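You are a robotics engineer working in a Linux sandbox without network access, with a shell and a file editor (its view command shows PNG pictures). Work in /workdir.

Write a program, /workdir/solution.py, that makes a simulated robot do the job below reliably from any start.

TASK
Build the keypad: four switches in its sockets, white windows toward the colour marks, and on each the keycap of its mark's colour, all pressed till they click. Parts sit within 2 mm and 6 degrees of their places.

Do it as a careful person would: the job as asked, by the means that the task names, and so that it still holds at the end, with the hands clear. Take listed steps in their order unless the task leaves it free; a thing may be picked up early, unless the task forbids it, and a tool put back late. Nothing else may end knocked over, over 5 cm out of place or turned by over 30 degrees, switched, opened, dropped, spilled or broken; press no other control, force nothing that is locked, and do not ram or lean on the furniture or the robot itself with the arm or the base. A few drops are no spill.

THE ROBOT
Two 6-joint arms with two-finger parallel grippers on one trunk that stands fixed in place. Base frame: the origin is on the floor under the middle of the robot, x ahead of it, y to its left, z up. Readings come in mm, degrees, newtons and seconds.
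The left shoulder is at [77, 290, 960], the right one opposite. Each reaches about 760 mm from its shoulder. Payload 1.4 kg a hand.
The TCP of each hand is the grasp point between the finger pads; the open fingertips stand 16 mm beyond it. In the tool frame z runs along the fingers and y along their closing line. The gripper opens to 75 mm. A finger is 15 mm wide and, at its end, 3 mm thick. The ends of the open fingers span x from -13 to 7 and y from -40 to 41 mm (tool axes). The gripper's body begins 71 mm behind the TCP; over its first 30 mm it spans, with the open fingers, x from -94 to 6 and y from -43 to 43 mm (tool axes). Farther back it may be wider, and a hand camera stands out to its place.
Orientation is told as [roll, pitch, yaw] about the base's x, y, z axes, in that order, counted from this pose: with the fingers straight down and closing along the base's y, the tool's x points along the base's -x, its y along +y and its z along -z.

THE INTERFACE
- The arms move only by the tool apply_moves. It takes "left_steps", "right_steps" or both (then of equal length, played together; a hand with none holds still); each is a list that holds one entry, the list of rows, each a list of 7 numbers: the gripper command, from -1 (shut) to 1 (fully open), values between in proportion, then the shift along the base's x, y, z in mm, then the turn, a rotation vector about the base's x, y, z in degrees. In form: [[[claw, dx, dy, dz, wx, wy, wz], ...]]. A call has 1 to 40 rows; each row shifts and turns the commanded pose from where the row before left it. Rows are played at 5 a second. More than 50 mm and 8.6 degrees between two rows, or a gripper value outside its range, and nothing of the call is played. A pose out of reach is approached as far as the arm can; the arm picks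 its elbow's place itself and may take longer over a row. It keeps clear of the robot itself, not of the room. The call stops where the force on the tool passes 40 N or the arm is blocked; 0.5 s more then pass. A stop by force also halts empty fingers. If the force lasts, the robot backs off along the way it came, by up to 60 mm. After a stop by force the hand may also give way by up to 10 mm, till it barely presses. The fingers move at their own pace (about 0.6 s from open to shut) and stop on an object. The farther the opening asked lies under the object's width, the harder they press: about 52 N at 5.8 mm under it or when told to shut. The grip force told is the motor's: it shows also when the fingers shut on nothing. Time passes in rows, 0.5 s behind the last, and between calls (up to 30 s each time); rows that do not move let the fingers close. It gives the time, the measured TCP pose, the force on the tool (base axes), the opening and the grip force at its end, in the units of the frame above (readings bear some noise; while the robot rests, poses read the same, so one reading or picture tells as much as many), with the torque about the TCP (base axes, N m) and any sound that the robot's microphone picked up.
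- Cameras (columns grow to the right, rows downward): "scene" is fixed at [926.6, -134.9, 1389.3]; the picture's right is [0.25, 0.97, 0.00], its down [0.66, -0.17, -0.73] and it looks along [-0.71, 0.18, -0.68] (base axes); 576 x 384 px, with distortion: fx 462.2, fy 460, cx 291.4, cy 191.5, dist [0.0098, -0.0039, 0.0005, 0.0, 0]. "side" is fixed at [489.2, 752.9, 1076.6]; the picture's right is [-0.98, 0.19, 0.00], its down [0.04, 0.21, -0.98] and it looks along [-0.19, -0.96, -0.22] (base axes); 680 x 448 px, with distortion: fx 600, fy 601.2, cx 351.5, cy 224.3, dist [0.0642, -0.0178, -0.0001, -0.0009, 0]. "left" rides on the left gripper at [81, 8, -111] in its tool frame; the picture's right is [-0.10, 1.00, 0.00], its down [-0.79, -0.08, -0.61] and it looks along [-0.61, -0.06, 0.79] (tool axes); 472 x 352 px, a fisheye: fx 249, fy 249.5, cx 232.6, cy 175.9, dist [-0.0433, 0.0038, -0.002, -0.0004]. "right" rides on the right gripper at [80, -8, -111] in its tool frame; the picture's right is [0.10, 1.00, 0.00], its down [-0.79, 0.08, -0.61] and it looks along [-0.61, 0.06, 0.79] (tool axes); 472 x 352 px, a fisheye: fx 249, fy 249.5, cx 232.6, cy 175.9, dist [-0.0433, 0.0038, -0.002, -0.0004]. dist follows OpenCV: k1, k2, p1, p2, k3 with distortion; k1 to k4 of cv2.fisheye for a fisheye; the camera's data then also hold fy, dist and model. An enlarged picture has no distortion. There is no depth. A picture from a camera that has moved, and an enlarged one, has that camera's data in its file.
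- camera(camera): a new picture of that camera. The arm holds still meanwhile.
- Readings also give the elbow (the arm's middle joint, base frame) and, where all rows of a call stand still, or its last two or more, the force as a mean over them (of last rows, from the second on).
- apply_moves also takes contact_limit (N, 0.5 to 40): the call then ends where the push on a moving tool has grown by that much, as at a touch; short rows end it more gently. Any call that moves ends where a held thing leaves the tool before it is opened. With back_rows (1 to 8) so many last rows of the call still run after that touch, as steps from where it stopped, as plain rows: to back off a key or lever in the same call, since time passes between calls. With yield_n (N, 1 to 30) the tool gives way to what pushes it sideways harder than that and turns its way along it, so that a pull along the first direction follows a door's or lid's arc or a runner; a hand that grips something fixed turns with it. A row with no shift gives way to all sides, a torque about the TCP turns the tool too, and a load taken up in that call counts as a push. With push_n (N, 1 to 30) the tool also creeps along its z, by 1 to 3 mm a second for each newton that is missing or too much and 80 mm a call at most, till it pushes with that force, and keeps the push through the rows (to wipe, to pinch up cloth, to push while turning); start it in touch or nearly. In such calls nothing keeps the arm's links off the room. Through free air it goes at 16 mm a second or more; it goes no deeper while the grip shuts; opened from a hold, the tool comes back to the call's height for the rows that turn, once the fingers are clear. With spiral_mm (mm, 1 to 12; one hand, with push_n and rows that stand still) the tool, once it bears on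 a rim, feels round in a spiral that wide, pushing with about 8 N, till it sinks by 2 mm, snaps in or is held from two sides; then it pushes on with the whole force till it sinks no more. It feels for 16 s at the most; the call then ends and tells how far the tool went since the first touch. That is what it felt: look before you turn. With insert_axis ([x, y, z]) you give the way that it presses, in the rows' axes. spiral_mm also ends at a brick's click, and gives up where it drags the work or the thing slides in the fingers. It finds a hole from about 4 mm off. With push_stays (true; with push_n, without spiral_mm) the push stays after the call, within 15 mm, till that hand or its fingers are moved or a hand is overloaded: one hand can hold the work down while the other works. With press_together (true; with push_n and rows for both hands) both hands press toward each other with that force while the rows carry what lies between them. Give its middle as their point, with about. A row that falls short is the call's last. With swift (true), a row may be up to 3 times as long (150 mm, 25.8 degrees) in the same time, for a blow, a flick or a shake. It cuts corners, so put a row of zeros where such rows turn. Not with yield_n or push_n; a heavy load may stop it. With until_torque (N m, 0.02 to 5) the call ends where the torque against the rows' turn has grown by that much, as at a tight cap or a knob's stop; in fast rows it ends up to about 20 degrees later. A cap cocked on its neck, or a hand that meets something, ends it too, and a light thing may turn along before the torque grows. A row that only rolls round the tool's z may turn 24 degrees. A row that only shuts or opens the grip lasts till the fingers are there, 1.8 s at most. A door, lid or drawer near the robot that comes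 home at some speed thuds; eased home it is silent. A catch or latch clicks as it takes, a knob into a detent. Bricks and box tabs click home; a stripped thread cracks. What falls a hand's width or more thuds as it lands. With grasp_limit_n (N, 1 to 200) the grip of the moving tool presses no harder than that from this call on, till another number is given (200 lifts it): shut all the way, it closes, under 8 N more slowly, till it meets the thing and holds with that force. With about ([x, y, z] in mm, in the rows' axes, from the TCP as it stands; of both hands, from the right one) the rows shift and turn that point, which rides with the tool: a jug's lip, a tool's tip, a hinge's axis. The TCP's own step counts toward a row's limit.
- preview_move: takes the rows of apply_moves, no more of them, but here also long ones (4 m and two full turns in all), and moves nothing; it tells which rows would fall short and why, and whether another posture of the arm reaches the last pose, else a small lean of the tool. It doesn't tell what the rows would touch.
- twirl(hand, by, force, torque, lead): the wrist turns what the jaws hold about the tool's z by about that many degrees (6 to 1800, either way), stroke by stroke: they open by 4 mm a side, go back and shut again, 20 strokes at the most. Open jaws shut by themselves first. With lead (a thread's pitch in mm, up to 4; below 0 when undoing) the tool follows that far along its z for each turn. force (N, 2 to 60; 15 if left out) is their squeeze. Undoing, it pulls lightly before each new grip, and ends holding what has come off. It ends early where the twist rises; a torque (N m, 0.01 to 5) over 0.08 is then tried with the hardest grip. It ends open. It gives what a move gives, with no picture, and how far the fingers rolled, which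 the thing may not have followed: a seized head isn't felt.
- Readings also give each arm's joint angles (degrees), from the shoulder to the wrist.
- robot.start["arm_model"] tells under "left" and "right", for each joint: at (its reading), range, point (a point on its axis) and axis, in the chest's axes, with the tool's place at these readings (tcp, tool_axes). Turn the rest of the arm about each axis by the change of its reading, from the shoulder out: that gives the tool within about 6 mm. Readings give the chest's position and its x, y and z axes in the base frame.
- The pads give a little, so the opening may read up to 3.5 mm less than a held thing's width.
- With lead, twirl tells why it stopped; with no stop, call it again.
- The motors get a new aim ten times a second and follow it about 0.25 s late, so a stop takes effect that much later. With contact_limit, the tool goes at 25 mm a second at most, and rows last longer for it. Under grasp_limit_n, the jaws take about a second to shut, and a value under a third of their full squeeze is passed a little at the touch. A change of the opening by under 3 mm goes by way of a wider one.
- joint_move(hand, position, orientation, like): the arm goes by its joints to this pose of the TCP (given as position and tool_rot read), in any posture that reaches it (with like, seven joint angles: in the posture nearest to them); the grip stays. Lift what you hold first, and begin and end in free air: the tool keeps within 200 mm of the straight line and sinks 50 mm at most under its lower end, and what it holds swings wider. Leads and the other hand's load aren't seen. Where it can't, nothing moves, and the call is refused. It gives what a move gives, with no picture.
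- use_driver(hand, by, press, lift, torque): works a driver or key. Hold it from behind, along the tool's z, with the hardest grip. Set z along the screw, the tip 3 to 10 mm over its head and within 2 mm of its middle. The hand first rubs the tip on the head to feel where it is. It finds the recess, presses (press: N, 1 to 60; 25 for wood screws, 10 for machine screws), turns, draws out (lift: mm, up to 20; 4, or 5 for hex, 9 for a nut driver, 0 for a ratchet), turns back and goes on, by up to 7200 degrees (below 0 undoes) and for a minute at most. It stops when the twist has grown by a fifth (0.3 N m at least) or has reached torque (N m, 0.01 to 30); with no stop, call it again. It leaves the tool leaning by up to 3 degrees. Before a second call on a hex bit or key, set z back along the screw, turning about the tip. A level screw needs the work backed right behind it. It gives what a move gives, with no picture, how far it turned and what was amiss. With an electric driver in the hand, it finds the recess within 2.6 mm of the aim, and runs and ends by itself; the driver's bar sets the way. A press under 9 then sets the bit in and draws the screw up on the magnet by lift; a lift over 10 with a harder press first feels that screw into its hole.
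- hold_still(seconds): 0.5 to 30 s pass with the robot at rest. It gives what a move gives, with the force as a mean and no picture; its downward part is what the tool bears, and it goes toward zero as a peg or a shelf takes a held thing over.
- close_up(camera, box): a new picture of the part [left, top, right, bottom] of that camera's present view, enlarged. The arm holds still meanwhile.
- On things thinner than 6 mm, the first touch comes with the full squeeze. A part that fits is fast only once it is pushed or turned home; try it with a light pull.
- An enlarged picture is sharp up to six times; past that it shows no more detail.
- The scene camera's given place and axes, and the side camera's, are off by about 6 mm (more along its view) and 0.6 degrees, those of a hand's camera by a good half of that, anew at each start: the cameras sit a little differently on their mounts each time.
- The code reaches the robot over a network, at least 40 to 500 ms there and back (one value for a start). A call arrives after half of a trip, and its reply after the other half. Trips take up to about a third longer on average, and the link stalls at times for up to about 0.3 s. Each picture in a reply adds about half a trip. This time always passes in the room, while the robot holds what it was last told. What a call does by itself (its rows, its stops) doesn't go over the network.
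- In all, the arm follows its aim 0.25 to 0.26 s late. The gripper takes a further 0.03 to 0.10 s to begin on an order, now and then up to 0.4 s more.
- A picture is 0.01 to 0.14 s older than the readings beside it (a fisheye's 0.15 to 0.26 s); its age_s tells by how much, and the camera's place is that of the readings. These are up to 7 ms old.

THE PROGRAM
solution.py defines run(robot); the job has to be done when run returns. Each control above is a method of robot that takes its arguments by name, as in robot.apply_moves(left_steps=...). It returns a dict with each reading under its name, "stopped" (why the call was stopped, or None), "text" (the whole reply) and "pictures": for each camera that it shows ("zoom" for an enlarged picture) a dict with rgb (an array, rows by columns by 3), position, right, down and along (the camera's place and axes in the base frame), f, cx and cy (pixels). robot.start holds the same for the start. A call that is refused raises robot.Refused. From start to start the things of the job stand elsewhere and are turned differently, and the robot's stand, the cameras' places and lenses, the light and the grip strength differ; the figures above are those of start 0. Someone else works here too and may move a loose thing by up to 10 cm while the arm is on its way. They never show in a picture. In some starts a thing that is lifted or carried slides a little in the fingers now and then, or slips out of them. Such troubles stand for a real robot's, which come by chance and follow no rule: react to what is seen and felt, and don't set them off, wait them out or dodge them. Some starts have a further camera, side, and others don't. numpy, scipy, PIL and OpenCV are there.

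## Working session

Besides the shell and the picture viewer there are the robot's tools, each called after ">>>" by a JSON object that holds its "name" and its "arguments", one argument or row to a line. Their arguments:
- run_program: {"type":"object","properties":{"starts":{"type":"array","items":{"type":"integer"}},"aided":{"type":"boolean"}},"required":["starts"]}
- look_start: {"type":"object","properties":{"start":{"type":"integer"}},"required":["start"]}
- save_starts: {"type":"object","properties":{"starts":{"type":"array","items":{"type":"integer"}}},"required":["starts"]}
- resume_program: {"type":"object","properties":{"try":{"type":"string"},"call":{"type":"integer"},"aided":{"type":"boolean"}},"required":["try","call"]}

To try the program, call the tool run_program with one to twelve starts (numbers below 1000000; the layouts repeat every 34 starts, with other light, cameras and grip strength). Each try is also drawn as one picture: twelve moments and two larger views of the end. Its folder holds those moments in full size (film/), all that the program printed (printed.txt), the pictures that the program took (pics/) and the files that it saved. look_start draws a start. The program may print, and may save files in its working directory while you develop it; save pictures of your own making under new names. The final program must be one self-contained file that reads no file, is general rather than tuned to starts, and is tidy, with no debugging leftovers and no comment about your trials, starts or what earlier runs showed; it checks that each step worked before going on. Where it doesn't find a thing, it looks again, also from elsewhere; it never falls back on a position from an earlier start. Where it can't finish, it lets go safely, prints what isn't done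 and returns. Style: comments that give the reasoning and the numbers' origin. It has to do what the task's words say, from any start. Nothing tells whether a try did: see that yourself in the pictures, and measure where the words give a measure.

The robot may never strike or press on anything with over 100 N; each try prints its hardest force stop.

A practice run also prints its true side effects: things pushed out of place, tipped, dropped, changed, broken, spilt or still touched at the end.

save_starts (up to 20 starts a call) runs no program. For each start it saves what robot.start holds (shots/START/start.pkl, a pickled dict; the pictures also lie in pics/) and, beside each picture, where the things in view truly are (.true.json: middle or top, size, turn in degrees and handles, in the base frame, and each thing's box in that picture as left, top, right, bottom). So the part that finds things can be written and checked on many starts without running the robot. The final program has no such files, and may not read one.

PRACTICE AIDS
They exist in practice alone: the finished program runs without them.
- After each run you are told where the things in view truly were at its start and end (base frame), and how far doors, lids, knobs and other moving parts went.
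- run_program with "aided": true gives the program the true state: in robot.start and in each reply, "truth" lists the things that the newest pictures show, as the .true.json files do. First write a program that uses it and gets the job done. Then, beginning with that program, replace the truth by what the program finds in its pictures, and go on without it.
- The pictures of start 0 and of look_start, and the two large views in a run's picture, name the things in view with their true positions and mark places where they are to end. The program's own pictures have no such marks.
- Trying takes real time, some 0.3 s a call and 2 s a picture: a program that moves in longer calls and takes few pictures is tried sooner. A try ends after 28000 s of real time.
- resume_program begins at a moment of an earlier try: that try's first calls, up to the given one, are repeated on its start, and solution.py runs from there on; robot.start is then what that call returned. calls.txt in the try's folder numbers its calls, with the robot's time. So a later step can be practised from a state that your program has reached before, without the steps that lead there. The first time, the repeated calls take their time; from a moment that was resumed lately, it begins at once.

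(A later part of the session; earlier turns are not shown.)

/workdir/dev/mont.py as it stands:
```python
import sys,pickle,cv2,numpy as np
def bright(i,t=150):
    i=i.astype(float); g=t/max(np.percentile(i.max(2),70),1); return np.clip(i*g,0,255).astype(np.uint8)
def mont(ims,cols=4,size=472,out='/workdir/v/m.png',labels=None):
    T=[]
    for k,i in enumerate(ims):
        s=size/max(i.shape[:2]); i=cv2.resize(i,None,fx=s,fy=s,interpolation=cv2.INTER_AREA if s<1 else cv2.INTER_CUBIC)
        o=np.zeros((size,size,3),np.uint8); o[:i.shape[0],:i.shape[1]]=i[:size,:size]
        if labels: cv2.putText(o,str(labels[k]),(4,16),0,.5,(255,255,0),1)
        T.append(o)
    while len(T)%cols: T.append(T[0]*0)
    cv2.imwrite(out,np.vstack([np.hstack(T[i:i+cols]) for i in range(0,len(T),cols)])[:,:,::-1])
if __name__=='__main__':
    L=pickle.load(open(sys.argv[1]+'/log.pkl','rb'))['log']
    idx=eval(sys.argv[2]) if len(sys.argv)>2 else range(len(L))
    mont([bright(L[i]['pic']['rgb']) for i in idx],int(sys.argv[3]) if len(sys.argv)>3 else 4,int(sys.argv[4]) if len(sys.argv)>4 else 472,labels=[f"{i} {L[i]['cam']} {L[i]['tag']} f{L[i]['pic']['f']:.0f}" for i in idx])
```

```bash
cd /workdir; cat src/5_bench.py
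```

```text
# ------------------------------------------------------------------------------------ bench

SURE, LIKELY = 1.3, 0.88  # merits, see Bench.identify


def disc(radius, hole=-1):
    """A kernel that averages over a disc or a ring; radii in cells."""
    distance = np.hypot(*np.mgrid[-int(radius):int(radius) + 1, -int(radius):int(radius) + 1])
    kernel = ((distance <= radius) & (distance > hole)).astype(np.float32)
    return kernel / kernel.sum()


class Bench:
    """What is known to lie on the table, and a map of where it is bare."""

    CORNER, CELL, CELLS = np.array([140, -340]), 2, (320, 400)  # the map spans all that the arms reach

    def __init__(self, calibration):
        self.calibration = calibration
        self.case, self.marks, self.case_solids = None, None, []
        self.seated = []  # parts that are home, with poses in the case's frame
        self.loose = []
        self.decoys = []  # places that looked like a part from afar, but not from close by
        self.footholds = []  # places where something has lain: the table is convex, so it spans them
        self.grid = self.CORNER + self.CELL * np.moveaxis(np.indices(self.CELLS), 0, -1)
        self.bare, self.clutter, self.fresh = np.zeros((3, *self.CELLS), bool)

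    def cells(self, points):
        index = np.round((points[..., :2] - self.CORNER) / self.CELL).astype(int)
        return tuple(np.moveaxis(np.clip(index, 0, np.array(self.CELLS) - 1), -1, 0))

    def on_case(self, points, margin=0):
        local = (points[..., :2] - place(self.case)[:2]) @ self.case[:2, :2]
        return (abs(local) < np.array([50, 24]) + margin).all(-1)

    def keypad(self, without=None):
        """The case with all that is home in it, as solids in the case's frame."""
        return self.case_solids + [Solid(solid.colour, apply(part.pose, solid.points))
                                   for part in self.seated if part is not without for solid in part.kind.solids]

    def scene(self, without=None):
        things = [] if self.case is None else placed(self.keypad(without), self.case)
        return things + [pair for part in self.loose if part is not without for pair in placed(part.kind.solids, part.pose)]

    def from_above(self, picture, height):
        """The picture laid out on the map at a height over the table: pixels, colours, and what is in view."""
        points = np.dstack([self.grid, np.full(self.CELLS, self.calibration.table + height)])
        pixels = picture.project(points)
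        sight = place(picture.pose) - points
        visible = picture.shows(pixels, 1) & (sight[..., 2] > 0.35 * norm(sight, axis=-1))  # not too grazing
        visible[visible] = picture.cast(picture.fingers, pixels[visible]) < 0
        visible = cv2.erode(visible.astype(np.uint8), np.ones((3, 3))) > 0
        return pixels, colour_features(picture.sample(np.clip(pixels, -9, 2000))), visible

    @staticmethod
    def classify(features, visible):
        names = np.array([name for name in COLOURS if name not in ("socket", "finger")])
        misfits = np.array([mismatch(features, name) for name in names])
        return np.where(visible & (misfits.min(0) < 1.3), names[misfits.argmin(0)], "")

    def chart(self, picture):
        """Note where the picture shows bare table, and where things that are not part of the job."""
        pixels, features, visible = self.from_above(picture, 0)
        bare = visible & (norm(features[..., 1:], axis=-1) < 0.75) & (features[..., 0] > -2.6)  # its tint, even in shadow
        bare = cv2.morphologyEx(bare.astype(np.uint8), cv2.MORPH_CLOSE, np.ones((3, 3))) > 0  # specks are no obstacles
        known = np.zeros(self.CELLS, np.uint8)
        known[visible] = picture.cast(self.scene(), pixels[visible]) >= 0
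        known = cv2.dilate(known, np.ones((5, 5))) > 0
        # Things hide the table behind them, so one look round's views add up; but they replace older ones.
        self.bare = self.bare & (self.fresh | ~visible) | bare
        self.fresh |= visible
        self.clutter = (self.clutter | visible & ~known) & ~self.bare
        return bare, visible

    def heights(self, without):
        """A map of how high things stand. Other things' heights aren't known; 14 mm is a middling guess."""
        heights = 14.0 * self.clutter
        heights[self.on_case(self.grid, 1)] = CASE_HEIGHT
        for part in [Part(part.kind, self.case @ part.pose) for part in self.seated] + self.loose:
            if part is not without:
                near = norm(self.grid - place(part.pose)[:2], axis=-1) < 0.65 * part.kind.width
                top = apply(part.pose, part.kind.points)[:, 2].max() - self.calibration.table
                heights[near] = np.maximum(heights[near], top)
        return heights

    def free_spots(self, part):
        """Up to 20 places between the part and the case where it can be put down."""
        free = self.bare | (norm(self.grid - place(part.pose)[:2], axis=-1) < 24) & ~self.clutter
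        room = cv2.distanceTransform((free & (self.heights(part) == 0)).astype(np.uint8), cv2.DIST_L2, 3) * self.CELL
        hull = cv2.convexHull(np.array(self.footholds, np.float32))
        spots = np.array([spot for spot in self.grid[::10, ::10].reshape(-1, 2) if room[self.cells(spot)] > 20
                          and cv2.pointPolygonTest(hull, spot.astype(float).tolist(), False) >= 0]).reshape(-1, 2)
        detour = norm(spots - place(part.pose)[:2], axis=1) + norm(spots - place(self.case)[:2], axis=1)
        return spots[np.argsort(detour - 8 * np.minimum(room[self.cells(spots)], 36))[:20]]

    def spot_case(self, picture):
        """The likeliest pose of the case: a row of marks, one of each hue, parted by grey, with the sockets beside."""
        _, features, visible = self.from_above(picture, CASE_HEIGHT)
        labels = self.classify(features, visible)
        hues, grey, filled = ([cv2.blur(np.isin(labels, colours).astype(np.float32), (3, 3)) for colours in group]
                              for group in (HUES, [("case", "window", "table")], [("housing", "stem", *HUES)]))

        def row(shares, xs, y, rotation):
            return np.array([np.roll(shares, -np.round(rotation[:2, :2] @ [x, y] / self.CELL).astype(int), (0, 1)) for x in xs])

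        best, pose = 0.15, None
        for angle in range(0, 360, 6):
            rotation = turn(z=angle)
            scores = (np.min([row(hue, KEY_X, MARK_Y, rotation).max(0) for hue in hues], axis=0)
                      * row(filled[0], KEY_X, SOCKET_Y, rotation).mean(0)
                      * row(grey[0], (-41, -19, 0, 19, 41), MARK_Y, rotation).mean(0))
            if scores.max() > best:
                best = scores.max()
                pose = shift(*self.grid.reshape(-1, 2)[scores.argmax()], self.calibration.table + CASE_HEIGHT) @ rotation
        return pose

    def spot_parts(self, picture, kind):
        """Places where the picture shows a blot of a part's colour and size, the likeliest first."""
        pixels, features, visible = self.from_above(picture, 7)
        blots = np.isin(self.classify(features, visible), kind.colours)
        if blots.any():
            keypad = picture.labels(placed(self.keypad(), self.case), pixels[blots])
            blots[blots] = ~np.isin(keypad, kind.colours + ("socket",) * (kind is SWITCH))
        blots = blots.astype(np.float32)
        scores = cv2.filter2D(blots, -1, disc(8 / self.CELL)) - 2 * cv2.filter2D(blots, -1, disc(21 / self.CELL, 16 / self.CELL))
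        places = []
        while scores.max() > 0.35 and len(places) < 10:
            places.append(self.grid.reshape(-1, 2)[scores.argmax()])
            scores[norm(self.grid - places[-1], axis=-1) < 16] = 0
        return places

    def overflow(self, picture, kind, pose, others):
        """The share of a band 3 mm outside a part's outline that has its colour, as round a larger thing's corner."""
        points, normals, _ = picture.outline(kind.solids, pose, others)
        pixels = picture.project(points) + 3 * normals * picture.focal / norm(place(pose) - place(picture.pose))
        free = picture.shows(pixels, 1) & (picture.cast(placed(kind.solids, pose) + picture.fingers + others, pixels) < 0)
        labels = self.classify(colour_features(picture.sample(pixels[None])[0]), free)
        return np.isin(labels, kind.colours).sum() / max(free.sum(), 1)

    def identify(self, picture, kind, spot, reach, without=None):
        """The best pose for a part of this kind near the spot, upright or not, and its merit.

        The merit counts outline and colours. A part in good light gets over SURE, one in the hand's
        shadow over LIKELY; dark clutter seen from afar can lie between the two.
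        """
        floor = self.calibration.table + CASE_HEIGHT * self.on_case(spot)
        others = self.scene(without)
        best, pose = 0, None
        for tipped, rests in ((False, kind.rests[:1]), (True, kind.rests[1:])):
            rotations = [turn(z=yaw) @ turn(x, y) @ turn(z=side) for x, y in rests for side in kind.sides
                         for yaw in range(0, 360 if y % 180 else 90, 15)]
            guesses = picture.slide(kind.solids, [kind.resting(*spot, floor, rotation) for rotation in rotations], reach, others)
            for _, guess in guesses[:10 if tipped else 4]:
                lean = 4 if tipped else 1
                seen = picture.fit(kind.solids, guess, [5, 5, 4, lean, lean, 8], others)
                if seen.share < 0.58:
                    continue
                # There are many more ways to lie tipped, so one of them fits by chance more easily.
                merit = (seen.share + 0.5 * picture.slide(kind.solids, [seen.pose], 0, others)[0][0]
                         - self.overflow(picture, kind, seen.pose, others) - 0.12 * tipped)
                if merit > best:
                    best, pose = merit, seen.pose
            if best > 1.45 and kind is SWITCH:  # plainly upright; a cap's outline is much the same on its back
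                break
        return pose, best
```

```bash
cd /workdir; cat src/6_plan.py
```

```text
# --------------------------------------------------------------------------------- planning
# The wrists turn by less than a circle and the table's far side is reached only with the
# fingers pitched outward. So not every part can go straight from where it lies to its seat:
# some are put down once, turned, and a switch that lies on its side is righted in steps.

PITCHES = (-26, 46)  # beyond these the gripper's body or the camera comes within 20 mm of the table
ROLL = 30            # at this sideways lean, the lower fingertip is at the table when the hand is round a switch
HOVER = 30           # the fingertips then pass well over the top of any part
SLACK = 10           # how much wider than the part the fingers open
EXTRA_STEP = 6       # the cost of putting a part down on the way, in the units of effort()


@dataclass
class Step:
    cost: float
    part: Part
    arm: Arm
    grasp: np.ndarray   # the hand's pose in the part's frame
    target: np.ndarray  # where the part is to go
    seat: np.ndarray    # the same in the case's frame, or None for a place on the table


def pitch_of(poses):
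    return np.degrees(np.arctan2(poses[..., 2, 0], poses[..., 2, 2]))


def fingertip(pitch, height, depth):
    """The pitched hand's pose with its lowest edge at that height, and the fingers' last mm of this depth centred."""
    rotation = turn(y=-pitch)
    corners = [(-6, 0, 32), (-6, 0, 1.6), (-4.6, 0, 0), (5, 0, 0), (7.8, 0, 1.6), (36, 0, 32)]  # as in finger_shape
    x, _, z = apply(rotation, np.linspace(corners[:-1], corners[1:], 60).reshape(-1, 3)).T
    end = x[z < z.min() + depth]
    return shift(x=-(end.min() + end.max()) / 2, z=height - z.min()) @ rotation


def grasps_for(part):
    """Grasps on two opposite sides; those far from upright serve only to right a part."""
    kind = part.kind
    upright = [fingertip(pitch, kind.tips, kind.waist - kind.tips) for pitch in range(PITCHES[0] + 1, PITCHES[1], 5)]
    lying = [shift(z=kind.middle) @ turn(y=-pitch) @ shift(z=-2 * (kind is SWITCH))
             for pitch in range(PITCHES[1] + 4, 360 + PITCHES[0], 5) if tilt(part.pose) > 15]
    return np.array([turn(z=side) @ grasp for side in (0, 90, 180, 270) for grasp in upright + lying])


def effort(arm, hands, bench, heights=None, opening=0):
    """A cost for working at each of these hand poses: for strain, for lean, and for what is in the fingers' way."""
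    pitch, roll = pitch_of(hands), np.degrees(np.arcsin(np.clip(hands[..., 2, 1], -1, 1)))
    costs = np.full(pitch.shape, np.inf)
    usable = (abs(roll) < ROLL) & (pitch > PITCHES[0] - 2) & (pitch < PITCHES[1] + 2)
    hands, pitch, roll = hands[usable], pitch[usable], roll[usable]
    cost = np.maximum(arm.strain(hands), arm.strain(shift(z=HOVER) @ hands))
    cost += (pitch / np.where(pitch > 0, 30, 15)) ** 2 + (roll / 10) ** 2
    if heights is not None:
        probes = [(x, side * (opening / 2 + y), z) for z in (0, 6, 12, 20) for x in np.linspace(-6, 6 + z, 4)
                  for y in (1, 4.5 + 0.18 * z) for side in (1, -1)]
        body = [(x, y, z) for x, z in ((-103, 138), (-90, 120), (50, 87), (94, 87)) for y in (-20, 0, 20)]
        reachable = np.isfinite(cost)
        points = apply(hands[reachable], probes + body) - [0, 0, bench.calibration.table]
        at_fingers, at_body = np.split(heights[bench.cells(points)] - points[..., 2], [len(probes)], axis=1)
        # The fingers are steered by sight; camera and body, 150 mm away, need a margin for the hand's lean.
        cost[reachable] += np.clip(at_fingers, 0, 6).sum(1) / 6 + 2 * np.maximum(at_body + 5, 0).max(1)
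    costs[usable] = cost
    return costs


def stations(part, bench):
    """Poses in which the part could be put down on the table."""
    kind, up = part.kind, part.pose[2, :3]
    side = 90 * np.round(np.degrees(np.arctan2(up[1], -up[0])) / 90)  # turn(y=tilt) @ turn(z=side) lies as it does
    tilts = [angle for angle in kind.releases if angle < tilt(part.pose) + 10]
    rotations = [kind.resting(0, 0, bench.calibration.table, turn(z=yaw) @ turn(y=angle) @ turn(z=side))
                 for angle in tilts for yaw in range(0, 360, 15 if len(tilts) == 1 else 30)]
    return np.array([shift(*spot) @ rotation for spot in bench.free_spots(part) for rotation in rotations]).reshape(-1, 4, 4)


def resting_place(step, hold, bench):
    """The easiest place to put down a part that is in the hand; failing that, where it was taken from."""
    part, places = step.part, stations(step.part, bench)
    costs = effort(step.arm, places @ inv(hold), bench, bench.heights(part), part.kind.width + SLACK) + tilt(places) / 10
    return places[costs.argmin()] if np.isfinite(costs).any() else part.pose @ step.grasp @ hold


def plan(part, keys, arms, bench):
    """The first step of the easiest way for the part into one of these keys, or None."""
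    kind, grasps = part.kind, grasps_for(part)
    seats = np.array([shift(x, SOCKET_Y, kind.seat) @ turn(z=angle) for x in keys for angle in range(0, 360, 90 * len(kind.sides))])
    goals = bench.case @ seats
    heights = bench.heights(part)

    def efforts(poses, heights):  # indexed by pose, arm and grasp
        return np.stack([effort(arm, poses[:, None] @ grasps, bench, heights, kind.width + SLACK) for arm in arms], 1)

    # Seating is the finest work, so it counts most. Only across the row is there room for the fingers.
    across = abs((goals[:, None] @ grasps)[..., :3, 1] @ bench.case[:3, 1]) > 0.9
    finish = np.where(across[:, None], 2.5 * efforts(goals, None), np.inf)
    begin = efforts(part.pose[None], heights)[0]
    targets, arrive = goals, finish
    if (begin + finish).min() > EXTRA_STEP:
        between = stations(part, bench)
        touch = efforts(between, heights)
        targets = np.concatenate([goals, between])
        for _ in range(4 if len(between) else 0):  # each round allows one more put-down
            onward = (touch + arrive.min(0)).min((1, 2))
            arrive = np.concatenate([finish, touch + onward[:, None, None] + EXTRA_STEP])
    costs = begin + arrive
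    target, arm, grasp = np.unravel_index(costs.argmin(), costs.shape)
    if np.isfinite(costs.min()):
        return Step(costs.min(), part, arms[arm], grasps[grasp], targets[target], seats[target] if target < len(seats) else None)
    return None
```

```bash
cd /workdir; cat src/7_job.py
```

```text
# -------------------------------------------------------------------------------------- job

def box_round(point, half, height=0):
    return point + np.array(list(product((-half, half), (-half, half), (-height, height))))


class Job:
    # Middles of wide views, each about 340 mm across, that together cover the arms' reach.
    VIEWS = ((430, 150), (280, 170), (590, 170), (430, -90), (280, -90), (590, -90))
    MORE_VIEWS = ((500, 320), (350, 330), (360, 40), (520, 20), (660, 40), (500, -220), (330, -220))
    SETBACKS = 20  # with no part seated between them: past that, trying on is unlikely to help

    def __init__(self, robot):
        self.troubles = (Setback, robot.Refused)
        self.calibration = Calibration()
        self.sounds = []  # what has been heard of latches since the present part was picked up
        self.left, self.right = self.arms = [Arm(robot, name, self.calibration, self.sounds) for name in ("left", "right")]
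        self.bench = Bench(self.calibration)
        self.out = list(self.arms)  # the arms that are not parked
        self.unprepared = list(self.arms)
        self.case_lost, self.checked = True, False
        self.lost_at = None    # where a part was last seen that has gone missing
        self.vain_searches = 0
        self.step = None       # the step under way
        self.hold = None       # its part's pose in the hand's frame, while it is held
        self.standing = False  # whether that part has been let go in its place, but is not yet known to be home

    @property
    def clicked(self):
        return self.sounds[-1:] == ["snap"]

    def use(self, arm):
        for other in self.out:
            if other is not arm:
                other.park()
        self.out = [arm]
        return arm

    def wanted(self):
        """The kinds of part still to be seated, each with its socket's place along the row."""
        done = [(part.kind, part.pose[0, 3]) for part in self.bench.seated]
        pairs = [(SWITCH, x) for x in KEY_X] + [(CAPS[hue], x) for hue, x in zip(self.bench.marks or HUES, KEY_X)]
        return [pair for pair in pairs if pair not in done]

    # ---- finding things

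    def wide_views(self, first=None):
        """Wide pictures of the table, each with its arm; later rounds look from other sides."""
        self.bench.fresh[:] = False
        for swing, middles in ((0, self.VIEWS), (45, self.MORE_VIEWS + self.VIEWS), (-45, self.VIEWS)):
            for x, y in ([] if first is None else [first]) + list(middles):
                target = np.array([x, y, self.calibration.table])
                arm = self.left if y > 30 else self.right
                pose = arm.viewpoint(target, 300, swing)
                if pose is not None:
                    self.use(arm).travel(pose)
                    arm.set_opening(75)
                    yield arm, arm.look(box_round(target, 150))

    def see_case(self, arm, reach, seat=None):
        """Measure the case afresh, where it lies within reach of its known place; a reach of 0 follows it closely."""
        bench, solids = self.bench, self.bench.keypad()
        if seat is None:
            frame = apply(bench.case, ring(44 + reach / 2, 20 + reach / 2, 0))
        else:  # the key with its neighbours' marks, and what is above it
            frame = np.vstack([np.clip(ring(28, 20, 0, x=seat[0, 3], y=2), -44, 44), [seat[0, 3], SOCKET_Y, 22]])
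            frame = np.vstack([apply(bench.case, frame), apply(arm.pose, ring(10, 10, 6))])
        picture = arm.look(frame)
        others = [pair for part in bench.loose if bench.on_case(place(part.pose)) for pair in placed(part.kind.solids, part.pose)]
        if self.hold is not None:
            others += placed(self.step.part.kind.solids, arm.pose @ self.hold)
        if reach:
            start = picture.slide(solids[1:], [bench.case], reach, others)[0][1]
            seen = picture.fit(solids, bench.case, [10, 10, 10, 3, 3, 8], others, start, reaches=(16, 12, 8, 6, 4, 3, 2, 2))
        else:
            seen = picture.fit(solids, bench.case, [2, 2, 1, 0.4, 0.4, 1], others, reaches=(16, 10, 6, 4, 3, 2, 2))
        # Twisted caps and glare on the case spoil its outline; then the marks alone have to bear the fit out.
        marks = [solid for solid in bench.case_solids if solid.colour in HUES]
        others += placed([solid for solid in solids if solid not in marks], seen.pose)
        self.case_lost = seen.share < 0.63 and picture.fit(marks, seen.pose, [0.05] * 6, others, reaches=(2,)).share < 0.85
        if self.case_lost and not reach:
            return self.see_case(arm, 10, seat)
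        if self.case_lost:
            raise Setback("the case is not where it was")
        bench.case = seen.pose
        return picture, seen

    def calibrate(self, arm, seen):
        """Learn from a view of the case. That shifts the hand's believed pose, the case's, and the table's height."""
        relative, table = inv(arm.pose) @ seen.pose, self.calibration.table
        self.calibration.learn(arm, seen)
        self.bench.case = arm.pose @ relative
        for part in self.bench.loose:
            part.pose = shift(z=self.calibration.table - table) @ part.pose

    def find_case(self):
        bench = self.bench
        for arm, picture in self.wide_views(None if bench.marks is None else place(bench.case)[:2]):
            guess = bench.spot_case(picture)
            if guess is None:
                continue
            patches = np.array([apply(guess, ring(3, 2, 0, x=x, y=MARK_Y)) for x in KEY_X])
            features = colour_features(picture.sample(picture.project(patches)).mean(1))
            marks = [min(HUES, key=lambda hue: mismatch(feature, hue)) for feature in features]
            if len(set(marks)) < 4 or marks != (bench.marks or marks):
                continue
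            bench.case, bench.case_solids = guess, case_shape(marks)
            try:
                seen = self.see_case(arm, 8)[1]
            except Setback:
                continue
            self.calibration.loosen_case(100)
            self.calibrate(arm, seen)
            bench.marks = marks
            bench.footholds += list(apply(bench.case, ring(45, 20, 0))[:, :2])
            return
        raise Setback("the case is nowhere to be seen")

    def prepare(self, arm):
        """Get to know an arm: where its camera sits, and how it errs in several postures over the case."""
        for swing in (0, 50, -50):
            pose = arm.viewpoint(place(self.bench.case), 190, swing)
            if pose is not None:
                self.use(arm).travel(pose)
                arm.set_opening(50)
                if arm.mount_share < 0.9:
                    arm.find_fingertips()
                picture, seen = self.see_case(arm, 25)
                arm.tint = picture.tint
                self.calibrate(arm, seen)
        if not arm.mount_share:
            raise Setback(f"the {arm.name} camera does not make out its fingertips")
        self.unprepared.remove(arm)

    def examine(self, kind, pose):
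        """Go and look closely at something that may be a part. Returns its pose, or None."""
        for arm in sorted(self.arms, key=lambda arm: norm(place(pose) - arm.joints.foot)):
            view = arm.viewpoint(place(pose), 190)
            if view is not None:
                self.use(arm).travel(view)
                arm.set_opening(75)
                pose, merit = self.bench.identify(arm.look(box_round(place(pose), 30, 6)), kind, place(pose)[:2], 20)
                return pose if merit > (LIKELY if self.vain_searches else (LIKELY + SURE) / 2) else None
        return None

    def survey(self):
        """Look over the table till all parts that are still wanted have been found."""
        bench = self.bench
        kinds = [kind for kind, _ in self.wanted()]

        def missing():
            return [kind for kind in dict.fromkeys(kinds) if kinds.count(kind) > sum(part.kind is kind for part in bench.loose)]

        def new(kind, spot):
            return kind in missing() and all(norm(place(part.pose)[:2] - spot) > 12 for part in bench.loose)

        def add(kind, pose):
            if new(kind, place(pose)[:2]):
                bench.loose.append(Part(kind, pose))
                bench.footholds.append(place(pose)[:2])

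        if not missing() or self.vain_searches > 2:
            return
        doubtful = []
        for count, (arm, picture) in enumerate(self.wide_views(self.lost_at), 1):
            for kind in missing():
                for spot in bench.spot_parts(picture, kind):
                    if new(kind, spot) and norm(spot - place(picture.pose)[:2]) < 350:
                        close = arm.look(box_round(np.r_[spot, self.calibration.table + 8], 22))
                        pose, merit = bench.identify(close, kind, spot, 8)
                        if merit > SURE and tilt(pose) < 15:  # from afar, an upright cap can pass for one on its back
                            add(kind, pose)
                        elif merit > LIKELY:
                            doubtful.append((merit, kind, pose))
            bench.chart(picture)
            # What is doubtful waits till other views have had their chance to settle it.
            doubtful.sort(key=lambda entry: entry[0])
            while doubtful and count >= 3:
                _, kind, pose = doubtful.pop()
                spot = place(pose)[:2]
                if new(kind, spot) and all(norm(decoy - spot) > 15 for decoy in bench.decoys):
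                    pose = self.examine(kind, pose)
                    if pose is None:
                        bench.decoys.append(spot)
                    else:
                        add(kind, pose)
            if not missing():
                return
        bench.decoys.clear()
        self.vain_searches += 1
        print("Not found:", ", ".join(kind.name for kind in missing()))

    def see_part(self, arm, part, reach, turned=False):
        """Measure a loose part afresh. If it is not there, it is struck from the list."""
        bench, kind = self.bench, part.kind
        picture = arm.look(box_round(place(part.pose), 10 + reach, 6))
        others = bench.scene(part)
        lean = 0.6 if tilt(part.pose) < 5 else 3
        expected = part.pose if lean > 1 else shift(*place(part.pose)) @ turn(z=heading(part.pose))
        # Where a lying switch has its window often can't be seen, and does not matter till it is upright.
        guesses = [expected @ turn(z=side) for side in (kind.sides if turned and tilt(expected) < 50 else (0,))]
        starts = [picture.slide(kind.solids, guesses, reach, others)[0][1]] + [expected] * (not turned)
        seen = max((picture.fit(kind.solids, shift(*place(expected) - place(start)) @ start,
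                                [reach, reach, 1 + reach / 5, lean, lean, 4], others, start) for start in starts),
                   key=lambda fit: fit.share)
        # Between the fingers it is in shadow, but can't have gone far; from higher up more is asked.
        if seen.share > (0.45 if reach < 5 else 0.7):
            part.pose = seen.pose
            return
        pose, merit = bench.identify(picture, kind, place(part.pose)[:2], reach, part)
        if merit > LIKELY or seen.share > 0.6:
            part.pose = pose if merit > LIKELY else seen.pose
            return
        bench.loose.remove(part)
        self.lost_at = place(part.pose)[:2]
        bench.decoys.append(self.lost_at)
        raise Setback(f"the {kind.name} is not where it was")

    def see_held(self, picture, others=(), fresh=False):
        """Measure the held part's pose in the hand, and tell whether it was made out."""
        arm, solids = self.step.arm, self.step.part.kind.solids
        expected = arm.pose @ self.hold

        def shifted(guess, slack):
            return picture.fit(solids, guess, [2, 2, 0.5] + [slack] * 3, others, axes=picture.pose)

        # The fingers hide too much of it to tell its distance well, so that is kept unless it has slid.
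        seen = picture.fit(solids, expected, [0.7, 0.7, 0.15, 1, 1, 1], others, axes=picture.pose)
        if fresh or seen.share < 0.6 or norm(place(seen.pose) - place(expected)) > 0.8:
            fits = [shifted(seen.pose, 1.5), shifted(picture.slide(solids, [expected], 6, others)[0][1], 1.5)]
            seen = max(fits + [seen] * (not fresh), key=lambda fit: fit.share)
        if seen.share < 0.55:
            swings = [arm.pose @ turn(y=angle) @ self.hold for angle in (-8, 8, -16, 16, -25, 25, -35, 35)]
            turned = max((shifted(guess, 4) for _, guess in picture.slide(solids, swings, 6, others)[:4]), key=lambda fit: fit.share)
            seen = turned if turned.share > seen.share + 0.1 else seen
        if seen.share > 0.45:
            self.hold = inv(arm.pose) @ seen.pose
        return seen.share > 0.45

    # ---- handling parts

    def close_in(self, arm, kind, locate):
        """Bring the open fingers down round a part and shut them. locate() measures afresh where the hand is to be."""
        arm.stroke(shift(z=14) @ locate())
        miss = gap(arm.pose, locate(4))
        for _ in range(4):
            arm.stroke(nudge(arm.pose, miss * [0.6, 0.6, 1, 0.6, 0.6, 0.6]))
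            miss = gap(arm.pose, locate(3))
            if norm(miss[:2]) < 1.8 and abs(miss[2]) < 1.2:
                break
            arm.rise(12)
            miss[2] = 0.6 * miss[2] - 12
        else:
            raise Setback(f"the fingers do not get round the {kind.name}")
        arm.grip()
        if not arm.holds(kind):
            raise Setback(f"the fingers shut to {arm.opening:.1f} mm on the {kind.name}")

    def pick(self):
        arm, part, kind, grasp = self.use(self.step.arm), self.step.part, self.step.part.kind, self.step.grasp

        def locate(reach=14):
            before = part.pose
            self.see_part(arm, part, reach, turned=reach > 5)
            change = gap(before, part.pose)
            if norm(change[:2]) > 15 or norm(change[3:]) > 12:
                raise Setback(f"the {kind.name} lies otherwise than it did")
            return part.pose @ grasp

        arm.travel(shift(z=HOVER) @ part.pose @ grasp)
        arm.set_opening(kind.width + SLACK)
        self.close_in(arm, kind, locate)
        # The pads have squared the part and brought it midway between them.
        hold = inv(arm.pose) @ part.pose
        hold[1, 3] = 0
        closing = hold[:3, abs(hold[1, :3]).argmax()]
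        self.hold = nudge(hold, np.r_[0, 0, 0, np.degrees(np.cross(closing, [0, np.sign(closing[1]), 0]))])
        self.bench.loose.remove(part)
        self.sounds.clear()
        arm.rise(HOVER, rest=2)
        self.see_held(arm.look(box_round(place(arm.pose @ self.hold), 13, 6)), self.bench.scene(), fresh=True)

    def let_go(self, pose):
        """Leave the held part where it stands, at this pose, and lift the fingers clear of it."""
        arm, part = self.step.arm, self.step.part
        arm.set_opening(part.kind.width + SLACK - 3)
        part.pose, self.hold = pose, None
        self.bench.loose.append(part)
        arm.rise(HOVER, rest=2)

    def put_down(self, target):
        arm, part = self.step.arm, self.step.part
        arm.travel(shift(z=HOVER) @ target @ inv(self.hold))
        picture = arm.look(np.vstack([box_round(place(target), 28), box_round(place(arm.pose), 10)]))
        self.see_held(picture)
        picture.fingers += placed(part.kind.solids, arm.pose @ self.hold)
        bare, visible = self.bench.chart(picture)
        near = norm(self.bench.grid - place(target)[:2], axis=-1) < 16
        if (near & visible & ~bare).sum() > 0.25 * near.sum():
            self.bench.bare[near], self.bench.clutter[near] = False, True
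            raise Setback(f"something lies where the {part.kind.name} was to be put down")
        arm.stroke(shift(z=6) @ target @ inv(self.hold))
        # The table has taken the part when the hand no longer follows its aim; friction alone makes 2 mm of lag.
        lags = [place(arm.pose)[2]]
        while lags[-1] < min(lags) + 3 and len(lags) < 12:
            arm.rise(-2)
            lags.append(place(arm.pose)[2] + 2 * len(lags))
        arm.rise(2)  # a switch stands on little, and tips if it is let go under load
        self.let_go(shift(*place(arm.pose @ self.hold)[:2] - place(target)[:2]) @ target)
        self.see_part(arm, part, 14)

    def insert(self):
        """Lower the held part into its place and let go of it there."""
        arm, kind, seat, bench = self.step.arm, self.step.part.kind, self.step.seat, self.bench
        rim = kind.rim - kind.seat

        def measure(reach, hemmed_in=False):
            picture, seen = self.see_case(arm, reach, seat)
            if not self.see_held(picture, placed(bench.keypad(), bench.case)) and not hemmed_in:
                raise Setback(f"the {kind.name} is not made out between the fingers")
            miss = gap(arm.pose @ self.hold, bench.case @ seat)
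            if reach:
                self.calibrate(arm, seen)
            return miss

        def check_hold():
            # Fingertips that reach over 4 mm below a switch's flange meet the case before it has entered.
            hand = seat @ inv(self.hold)
            if (arm.lowest(hand) < -4 or not PITCHES[0] - 4 < pitch_of(hand) < PITCHES[1] + 4
                    or arm.margin(np.array([bench.case, shift(z=26) @ bench.case]) @ hand).min() < 0.1):
                raise Setback(f"the {kind.name} has shifted in the fingers too far to be seated")

        def lower(miss, height, gain):
            check_hold()
            step = miss * [gain, gain, 1, 0.7, 0.7, 0.7] + [0, 0, height, 0, 0, 0]
            arm.stroke(nudge(arm.pose @ self.hold, step) @ inv(self.hold))

        check_hold()
        arm.travel(bench.case @ shift(z=26) @ seat @ inv(self.hold))
        miss = measure(12)
        for _ in range(3):  # a large error is put right while still well above
            lower(miss, 17, 1)
            miss = measure(0)
            if norm(miss[:2]) < 2 and norm(miss[3:]) < 2:
                break
            arm.rise(9)
            miss[2] -= 9
        # Each stroke's miss is part chance, so only a share of it is made up in the next. The last
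        # look is from 9.5 mm, just clear of the case for a switch's post and of its neighbours for a cap.
        lower(miss, 9.5, 0.6)
        miss = measure(0, hemmed_in=True)
        along = arm.pose[:3, 0] * [1, 1, 0]  # the camera judges distance least well, so later tries probe along it
        for probe in (0, 0, 0, 1, -1.5, 2, -2):
            lower(miss * [0.5, 0.5, 1, 1, 1, 1] + np.r_[probe * along, 0, 0, 0], -1, 1)
            if self.clicked:
                break
            miss = measure(0, hemmed_in=True)
            entered = -miss[2] < rim - 1.3 and norm(miss[:2]) < 2.5
            grounded = arm.lowest(inv(bench.case) @ arm.pose) < 2.2 and norm(miss[:2]) < 1  # it will drop in
            if entered or grounded:
                break
            arm.rise(11 - miss[2])
            miss[2] -= 10
        else:
            raise Setback(f"the {kind.name} does not go in")
        arm.rise(2)  # let go under load, a cap is flicked round on its stem
        self.standing = True
        self.let_go(bench.case @ seat)

    def over_key(self, hands, costs=0):
        """Of these hand poses, given in the case's frame, go over the one that is easiest for either arm."""
        poses = self.bench.case @ hands
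        costs = np.array([costs + effort(arm, poses, self.bench) + 3 * (arm not in self.out)
                          + np.array([norm(gap(arm.pose, pose)[3:]) for pose in poses]) / 60 for arm in self.arms])
        if not np.isfinite(costs.min()):
            raise Setback("neither arm reaches the key")
        arm, hand = np.unravel_index(costs.argmin(), costs.shape)
        self.use(self.arms[arm]).travel(shift(z=HOVER - 8) @ poses[hand])
        return self.arms[arm], hands[hand]

    def straighten(self, kind, seat):
        """Turn a cap straight on its stem, by shutting the fingers on it square with the case."""
        grasps = seat @ grasps_for(Part(kind, seat))
        arm, hand = self.over_key(grasps[abs(grasps[:, 1, 1]) > 0.9])

        def locate(reach=10):
            self.see_case(arm, reach if reach > 5 else 0, seat)
            return self.bench.case @ hand

        arm.set_opening(kind.width + SLACK)
        self.close_in(arm, kind, locate)
        arm.set_opening(kind.width + SLACK - 3)
        arm.rise(HOVER)
        self.sounds.append("pop")  # heard or not, that may have loosened it or a neighbour

    def inspect(self, part, seat, latched):
        """Bring a hand over a part in its seat, and see that it stands there and is straight.

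        Returns the arm, the pose in which it can press the part, and how high that stands.
        """
        bench, kind = self.bench, part.kind
        hands = np.array([shift(*place(seat)) @ turn(z=yaw) @ fingertip(pitch, kind.points[:, 2].max(), 1)
                          for yaw in range(0, 360, 15) for pitch in range(0, PITCHES[1], 5)])
        for last in (False, False, True):
            # The wrist is so soft that the hand pushes along the line from it to the fingertips. That is
            # plumb at 12 degrees of pitch; at 40 the case or the fingers slide away.
            arm, hand = self.over_key(hands, ((pitch_of(hands) - 12) / 10) ** 2)
            arm.set_opening(45)
            picture, _ = self.see_case(arm, 10, seat)
            home, others = bench.case @ seat, bench.scene(part)
            seen = picture.fit(kind.solids, shift(z=0.5) @ home, [0.7, 0.7, 2, 2, 2, 3], others, reaches=(12, 8, 6, 4, 3, 2, 2))
            error = gap(home, seen.pose)
            if seen.share > 0.55:
                there = norm(error[:2]) < 2 and norm(error[3:5]) < 7 and error[2] < kind.rim - kind.seat - 0.8
            else:  # a latched part must not be pulled at for a poor picture: the keypad would come up with it
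                there = latched and picture.slide(kind.solids, [home], 1, others)[0][0] > 0
            if not there:
                (bench.seated if part in bench.seated else bench.loose).remove(part)
                bench.loose.append(Part(kind, seen.pose))
                self.standing = False
                self.see_part(arm, bench.loose[-1], 14)
                raise Setback(f"the {kind.name} is not in its place")
            if kind is SWITCH or seen.share < 0.55 or abs(error[5]) < 3.5 or last:  # the task allows 6 degrees
                return arm, hand, error[2]
            self.straighten(kind, seat)

    def push(self, arm, hand, newtons, till_click):
        """Press down with the shut fingertips, and come up again."""
        arm.set_opening(0)
        arm.stroke(self.bench.case @ shift(z=4) @ hand)
        start, idle, sunk, step = place(arm.pose), arm.force[2], 0, 3
        while (arm.force[2] - idle < newtons and sunk < 8 + 1.3 * newtons and not (till_click and self.clicked)
               and norm((place(arm.pose) - start)[:2]) < 3.5):  # fingers that skate would slip off the part
            before = arm.force[2]
            arm.rise(-step, stride=3)
            sunk += step
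            if arm.force[2] - before > 6:  # a stiff posture: keep short of the 40 N at which the arm stops
                step = 1
        arm.rise(sunk + HOVER - 12)
        self.calibration.loosen_case(1)

    def press(self):
        """Press the part that has been let go in its place till it clicks."""
        part, seat = self.step.part, self.step.seat
        arm, hand, height = self.inspect(part, seat, "snap" in self.sounds)
        for newtons in (22, 28, 32):  # a latch takes under 10 N, the joints' friction up to 15 N more
            if not self.clicked:
                self.push(arm, hand, newtons, till_click=True)
            if not self.clicked:
                arm, hand, height = self.inspect(part, seat, "snap" in self.sounds)
        self.standing = False
        # Unlatched, a part stands 1.3 mm high; so one that a firm press has left flush is home, heard or not.
        if not self.clicked and height > 0.6:
            raise Setback(f"the {part.kind.name} does not latch")
        self.bench.loose.remove(part)
        self.bench.seated.append(Part(part.kind, seat))

    def clear_hands(self):
        """After a setback: put down what is held, but never lift a part that has latched."""
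        if self.hold is None:
            for arm in self.out:
                if 2 < arm.opening and arm.claw < -0.9:
                    arm.set_opening(arm.opening + SLACK)
            return
        arm, part = self.step.arm, self.step.part
        arm.set_opening(0)
        if not arm.holds(part.kind):
            self.hold, self.lost_at = None, place(arm.pose)[:2]
        elif "snap" in self.sounds and self.step.seat is not None:
            self.standing = True
            self.let_go(self.bench.case @ self.step.seat)
        else:
            self.put_down(resting_place(self.step, self.hold, self.bench))

    # ---- the whole job

    def next_step(self):
        """The easiest step for any part whose turn it is: all switches come before the caps."""
        wanted = self.wanted()
        wanted = [pair for pair in wanted if pair[0] is SWITCH] or wanted
        steps = [plan(part, [x for kind, x in wanted if kind is part.kind], self.arms, self.bench)
                 for part in self.bench.loose if any(kind is part.kind for kind, _ in wanted)]
        steps = [step for step in steps if step]
        if not steps:
            self.bench.loose.clear()  # so that they are looked for anew
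            raise Setback("no part that is wanted lies within reach")
        return min(steps, key=lambda step: step.cost)

    def check(self):
        """Seating a cap can twist its neighbour off the latch, and that one stays down.

        So each key is looked at and pressed once more, till a round passes in which no latch is heard.
        """
        caps = sorted((part for part in self.bench.seated if part.kind is not SWITCH), key=lambda cap: cap.pose[0, 3])
        for _ in range(4):
            self.sounds.clear()
            for cap in caps:
                arm, hand, _ = self.inspect(cap, cap.pose, True)
                self.push(arm, hand, 25, till_click=False)
            if not self.sounds:
                self.checked = True
                return

    def build(self):
        if self.case_lost:
            self.find_case()
        for arm in sorted(self.unprepared, key=lambda arm: arm not in self.out):
            self.prepare(arm)
        if self.standing:
            self.press()
        while self.wanted():
            self.survey()
            self.step = self.next_step()
            self.pick()
            if self.step.seat is None:
                self.put_down(self.step.target)
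            else:
                self.insert()
                self.press()
        self.check()

    def attempt(self, *actions):
        try:
            for action in actions:
                action()
            return True
        except self.troubles as trouble:
            print("Setback:", trouble)
            for arm in self.out:
                arm.mishaps.append((arm.pose, 1))
            return False

    def work(self):
        setbacks, best = 0, 0
        while setbacks < self.SETBACKS and not self.attempt(self.clear_hands, self.build):
            setbacks = 1 + setbacks * (len(self.bench.seated) <= best)
            best = max(best, len(self.bench.seated))
        any(self.attempt(self.clear_hands) for _ in range(4))
        for arm in self.out:
            self.attempt(arm.park)
        if self.wanted():
            print("Not seated:", ", ".join(kind.name for kind, _ in self.wanted()))
        elif not self.checked:
            print("All parts are in place, but not all keycaps are known to be latched and straight.")
        else:
            print("All four switches and keycaps are home.")


def run(robot):
    Job(robot).work()
```

```bash
cd /workdir/dev; cat drop.py; cat build.py; cat lib.py; cat trace.py; ls; ls ../runs | tail -20
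```

```text
# ---- practice only: lets some parts fall on the way, to exercise the recovery
_rng=[None]; _left={'switch':2,'cap':3}
_ins=Job.insert
def _insert(j):
    s=j.step; key='switch' if s.part.kind is SWITCH else 'cap'
    if _rng[0] is None: _rng[0]=np.random.default_rng(int(abs(j.bench.case[0,3])*1000))
    g=_rng[0]
    if _left[key] and g.random()<0.7:
        _left[key]-=1; f=g.choice([0.3,0.6,1.0]); arm=s.arm
        goal=j.bench.case@shift(z=26)@s.seat@inv(j.hold); now=shift(z=22)@arm.pose
        A=arm.joints.angles(np.array([now,goal])); mid=arm.joints.chain(A[0]+(A[1]-A[0])*f)[2]; mid[:3,3]=place(now)+(place(goal)-place(now))*f
        if key=='cap' and f<1:
            t=shift(z=25)@mid@turn(y=-min(40,62-pitch_of(mid)))
            if arm.margin(t)>3: mid=t
        if arm.margin(mid)>1:
            arm.travel(mid); arm.set_opening(s.part.kind.width+1.5); arm.play([],rest=5)
            dbg('DROP',s.part.kind.name,f,_p(arm.pose@j.hold),[(t['centre'],t.get('tilt',0)) for t in arm.robot.camera(camera='scene')['truth'] if t['name'].endswith(s.part.kind.name)])
            raise Setback('practice drop')
    _ins(j)
Job.insert=_insert
"""build.py [extra files]: concatenates src modules (+ extras) into solution.py"""
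import sys,glob,os
src=sorted(glob.glob('/workdir/src/[0-9]*.py'))
t=''.join(open(f).read() for f in src)+''.join('\n'+open('/workdir/dev/'+f).read() for f in sys.argv[1:])
compile(t,'solution.py','exec'); open('/workdir/solution.py','w').write(t.rstrip('\n')+'\n')
print(len(t.splitlines()),'lines')
import glob,pickle,sys
for _f in sorted(glob.glob('/workdir/src/[0-9]*.py')): exec(compile(open(_f).read(),_f,'exec'))
np.set_printoptions(precision=2,suppress=True,linewidth=170)
from mont import mont,bright
lay=pickle.load(open('/workdir/dev/lay.pkl','rb'))
def start(s): return pickle.load(open(f'/workdir/shots/{s}/start.pkl','rb'))
def draw(p,items,k=1.,others=()):
    im=np.clip(p.image*[170,125,110],0,255).astype(np.uint8); im=cv2.resize(im,None,fx=k,fy=k,interpolation=cv2.INTER_CUBIC)
    for i,(solids,pose) in enumerate(items):
        oth=[q for j,(a,b) in enumerate(items) if j!=i for q in placed(a,b)]+list(others)
        P,N,F=p.outline(solids,pose,oth)
        if not len(P): continue
        uv=p.project(P); off,w=p.edges(uv,N,F,2)
        for u,r,ww in zip(uv,off,w): cv2.circle(im,tuple(np.round((u+.5)*k-.5).astype(int)),int(k>1.5),(0,255,255) if abs(r)<1.2 and ww>.15 else (255,0,255),-1)
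    return im
import json,os,time
KINDS={k.name:k for k in [SWITCH]+list(CAPS.values())}
class Look:
    def __init__(s,d,f,truth): s.__dict__.update(d); s.f=f; s.truth=truth
    @property
    def pic(s):
        d=json.load(open(s.f[:-4]+'.json')); d['rgb']=cv2.imread(s.f)[:,:,::-1]
        return Picture(d,s.pose@s.mount,placed(finger_shape(s.opening),s.pose),s.tint)
    def bench(s):
        c=Calibration(); c.state[-2]=s.table+18; b=Bench(c); b.case=s.case; b.marks=list(HUES); b.case_solids=case_shape(HUES)
        b.seated=[Part(KINDS[n],p) for n,p in s.seated]; b.loose=[Part(KINDS[n],p) for n,p in s.loose]; return b
    def true(s,name,at):
        c=[t for t in s.truth or [] if t['name'].endswith(name) and 'centre' in t]
        return min(c,key=lambda t:norm(np.array(t['centre'])-at[:3])) if c else None
def looks(run):
    run=glob.glob('/workdir/runs/%s'%run)[0]; L=pickle.load(open(run+'/looks.pkl','rb')); R=pickle.load(open(run+'/rec.pkl','rb'))['calls']
    F=sorted(glob.glob(run+'/pics/*zoom.png'),key=lambda f:int(os.path.basename(f).split('_')[0])); F=F[len(F)-len(L):]
    return {l['n']:Look(l,f,R[l['n']-1][2].get('truth')) for l,f in zip(L,F)}
def fv(x): return ' '.join('%.1f'%v for v in x)
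def _wrap(cls,name,after=None,before=None):
    f=getattr(cls,name)
    def g(self,*a,**k):
        if before: before(self,*a,**k)
        r=f(self,*a,**k)
        if after: after(r,self,*a,**k)
        return r
    setattr(cls,name,g)
def _v(x): return ' '.join('%.1f'%v for v in x)
def _p(M): return '(%.0f %.0f %.1f h%.0f t%.0f)'%(*place(M),heading(M),tilt(M))
_fits=[]; _J=[None]; _pics=[]
_wrap(Job,'__init__',lambda r,j,robot:_J.__setitem__(0,j))
def _fit(r,p,solids,expected,slack,others=(),*a,**k): _fits.append((p,solids,r,others)); del _fits[:-30]
_wrap(Picture,'fit',_fit)
def _lk(r,a,points):
    j=_J[0]; b=j.bench
    _pics.append(dict(n=_N[0],arm=a.name,pose=a.pose,mount=a.mount,opening=a.opening,tint=a.tint,hold=j.hold,case=b.case,table=j.calibration.table,
      part=j.step and (j.step.part.kind.name,j.step.part.pose),seat=j.step and j.step.seat,seated=[(p.kind.name,p.pose) for p in b.seated],loose=[(p.kind.name,p.pose) for p in b.loose]))
_wrap(Arm,'look',_lk)
def _best(tag,n=1,pose=None):
    F=[f for f in _fits if f[0] is _fits[-1][0]] if _fits else []
    if pose is not None: F=[f for f in F if np.allclose(f[2].pose,pose,atol=1e-4)] or F
    if not F: return -1
    p,so,r,oth=F[-1]
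    overlay(p,[(so,r.pose)],tag,oth)
    return r.share
_c=[None]; _m={}
_wrap(Arm,'find_fingertips',lambda r,a:dbg('fingertips',a.name,'%.2f'%max(f[2].share for f in _fits[-4:]),_v(gap(_m[a.name],a.mount))),lambda a:_m.setdefault(a.name,a.mount))
_wrap(Bench,'spot_case',lambda r,b,p:dbg('spot_case',r is not None and _p(r)))
def _idb(*a,**k): _fits.clear()
_wrap(Bench,'identify',lambda r,b,p,kind,spot,*a:dbg('identify',kind.name,_v(spot),r[0] is not None and _p(r[0]),'%.2f'%_best('id',pose=r[0]),'merit %.2f'%r[1]),_idb)
def _scb(j,arm,reach,key=None): _c[0]=j.bench.case
def _sc(r,j,arm,reach,key=None):
    s=_best('case')
    if reach or s<.75: dbg('case',arm.name,'%.2f'%s,_v(gap(_c[0],j.bench.case)))
_wrap(Job,'see_case',_sc,_scb)
def _spb(j,arm,part,reach,**k): _c[0]=part.pose
_wrap(Job,'see_part',lambda r,j,arm,part,reach,**k:dbg(' part','%.2f'%_best('part',pose=part.pose),_v(gap(_c[0],part.pose)),'| miss',_v(gap(arm.pose,part.pose@j.step.grasp)[:3])),_spb)
def _shb(j,p,o=(),**k): _c[0]=j.hold
def _sh(r,j,p,o=(),**k):
    s=j.step; r=s.arm.pose@j.hold; e=gap(s.target if s.seat is None else j.bench.case@s.seat,r); R=j.bench.case[:3,:3]
    dbg(' held','%.2f'%_best('held',pose=r),_v(gap(_c[0],j.hold)),'| at',_v(np.r_[e[:3]@R,e[3:]@R]) if norm(e[:2])<15 else '','F%.0f'%s.arm.force[2])
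_wrap(Job,'see_held',_sh,_shb)
def _ns(r,j):
    H=r.part.pose@r.grasp; H2=r.target@r.grasp
    dbg('STEP',r.part.kind.name,_p(r.part.pose),r.arm.name,'pitch %.0f>%.0f'%(pitch_of(H),pitch_of(H2)),'table' if r.seat is None else 'key%.0f'%(r.seat[0,3]/19.05+1.5),_p(r.target),'cost %.1f'%r.cost,'t%.0f'%r.arm.reply['clock'])
_wrap(Job,'next_step',_ns)
_wrap(Arm,'set_opening',lambda r,a,mm:mm==0 and a.opening>3 and dbg(' grip',a.opening))
def _seat(tag):
    j=_J[0]; F=[f for f in _fits if f[0] is _fits[-1][0]]; part,seat=_I[0]; R=j.bench.case[:3,:3]; e=gap(j.bench.case@seat,F[-1][2].pose)
    dbg(' seat',part.kind.name,tag,'%.2f'%_best('seat'),_v(np.r_[e[:3]@R,e[3:]@R]),j.out[0].name,'p%.0f'%pitch_of(j.out[0].pose))
_I=[None]
_wrap(Job,'inspect',lambda r,j,part,seat,latched:_seat('clicked' if latched else 'open'),lambda j,part,seat,latched:_I.__setitem__(0,(part,seat)))
_wrap(Job,'straighten',None,lambda j,*a:(_seat('twisted'),dbg('STRAIGHTEN')))
_wrap(Job,'check',None,lambda j:dbg('CHECK'))
_wrap(Job,'examine',lambda r,j,kind,pose:dbg('EXAMINE',kind.name,_p(pose),r is not None and _p(r)))
_T=[]
_wrap(Job,'push',lambda r,j,arm,hand,n,**k:dbg(' push F%.0f'%max(f for f,p in _T),'drift %.1f'%max(norm((p-_T[1][1])[:2]) for f,p in _T[1:-1]),'steps',len(_T)-3),lambda *a,**k:_T.clear())
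_wrap(Arm,'take',lambda r,a,reply:_T.append((a.force[2],place(a.reading))))
def _prs(r,j): dbg('SEATED',j.step.part.kind.name,'Fmax %.0f'%_F[0]); _F[0]=0
_wrap(Job,'press',_prs)
_F=[0]
def _tk(r,a,reply): _F[0]=max(_F[0],a.force[2])
_wrap(Arm,'take',_tk)
def _sb(s,m): Exception.__init__(s,m); dbg('SETBACK',m,'%.2f'%_best('fail'))
Setback.__init__=_sb
_run=run
def run(robot):
    r=Rec(robot); t0=time.time()
    try: _run(r)
    except Exception: dbg(traceback.format_exc()); print('CRASH')
    finally:
        r.save(); pickle.dump(_pics,open('looks.pkl','wb')); dbg('END',[k.name for k,_ in _J[0].wanted()],'cpu %.0f real %.0f'%(time.process_time(),time.time()-t0))
body.pkl
build.py
c1.py
c2.py
c3.py
c4.py
c5.py
c6.py
c7.py
capfit.pkl
casefit.pkl
core0.py
cs.py
dc.py
drop.py
dv.py
e1.py
e2.py
e3.py
e4.py
e5.py
e6.py
e7.py
e8.py
e9.py
ed.py
fin.py
fing.pkl
fr.py
h.py
idb.pkl
idb.py
idr.py
kin.py
lay.pkl
lib.py
mk.sh
mont.py
ov.py
p1.py
p2.py
pd.py
ps.py
rc.py
rec.py
roll.py
sm.py
swfit.pkl
t.py
theta.pkl
tp.py
trace.py
vis0.py
x1.py
x2.py
x3.py
x4.py
xlib.py
xlib2.py
xp.py
zb.py
025_start37
025_start52
025_start53
025_start54
025_start55
025_start57
025_start58
025_start59
026_start52
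026_start61
026_start62
026_start63
026_start64
026_start65
026_start66
026_start67
027_start68
027_start70
027_start73
027_start77
```

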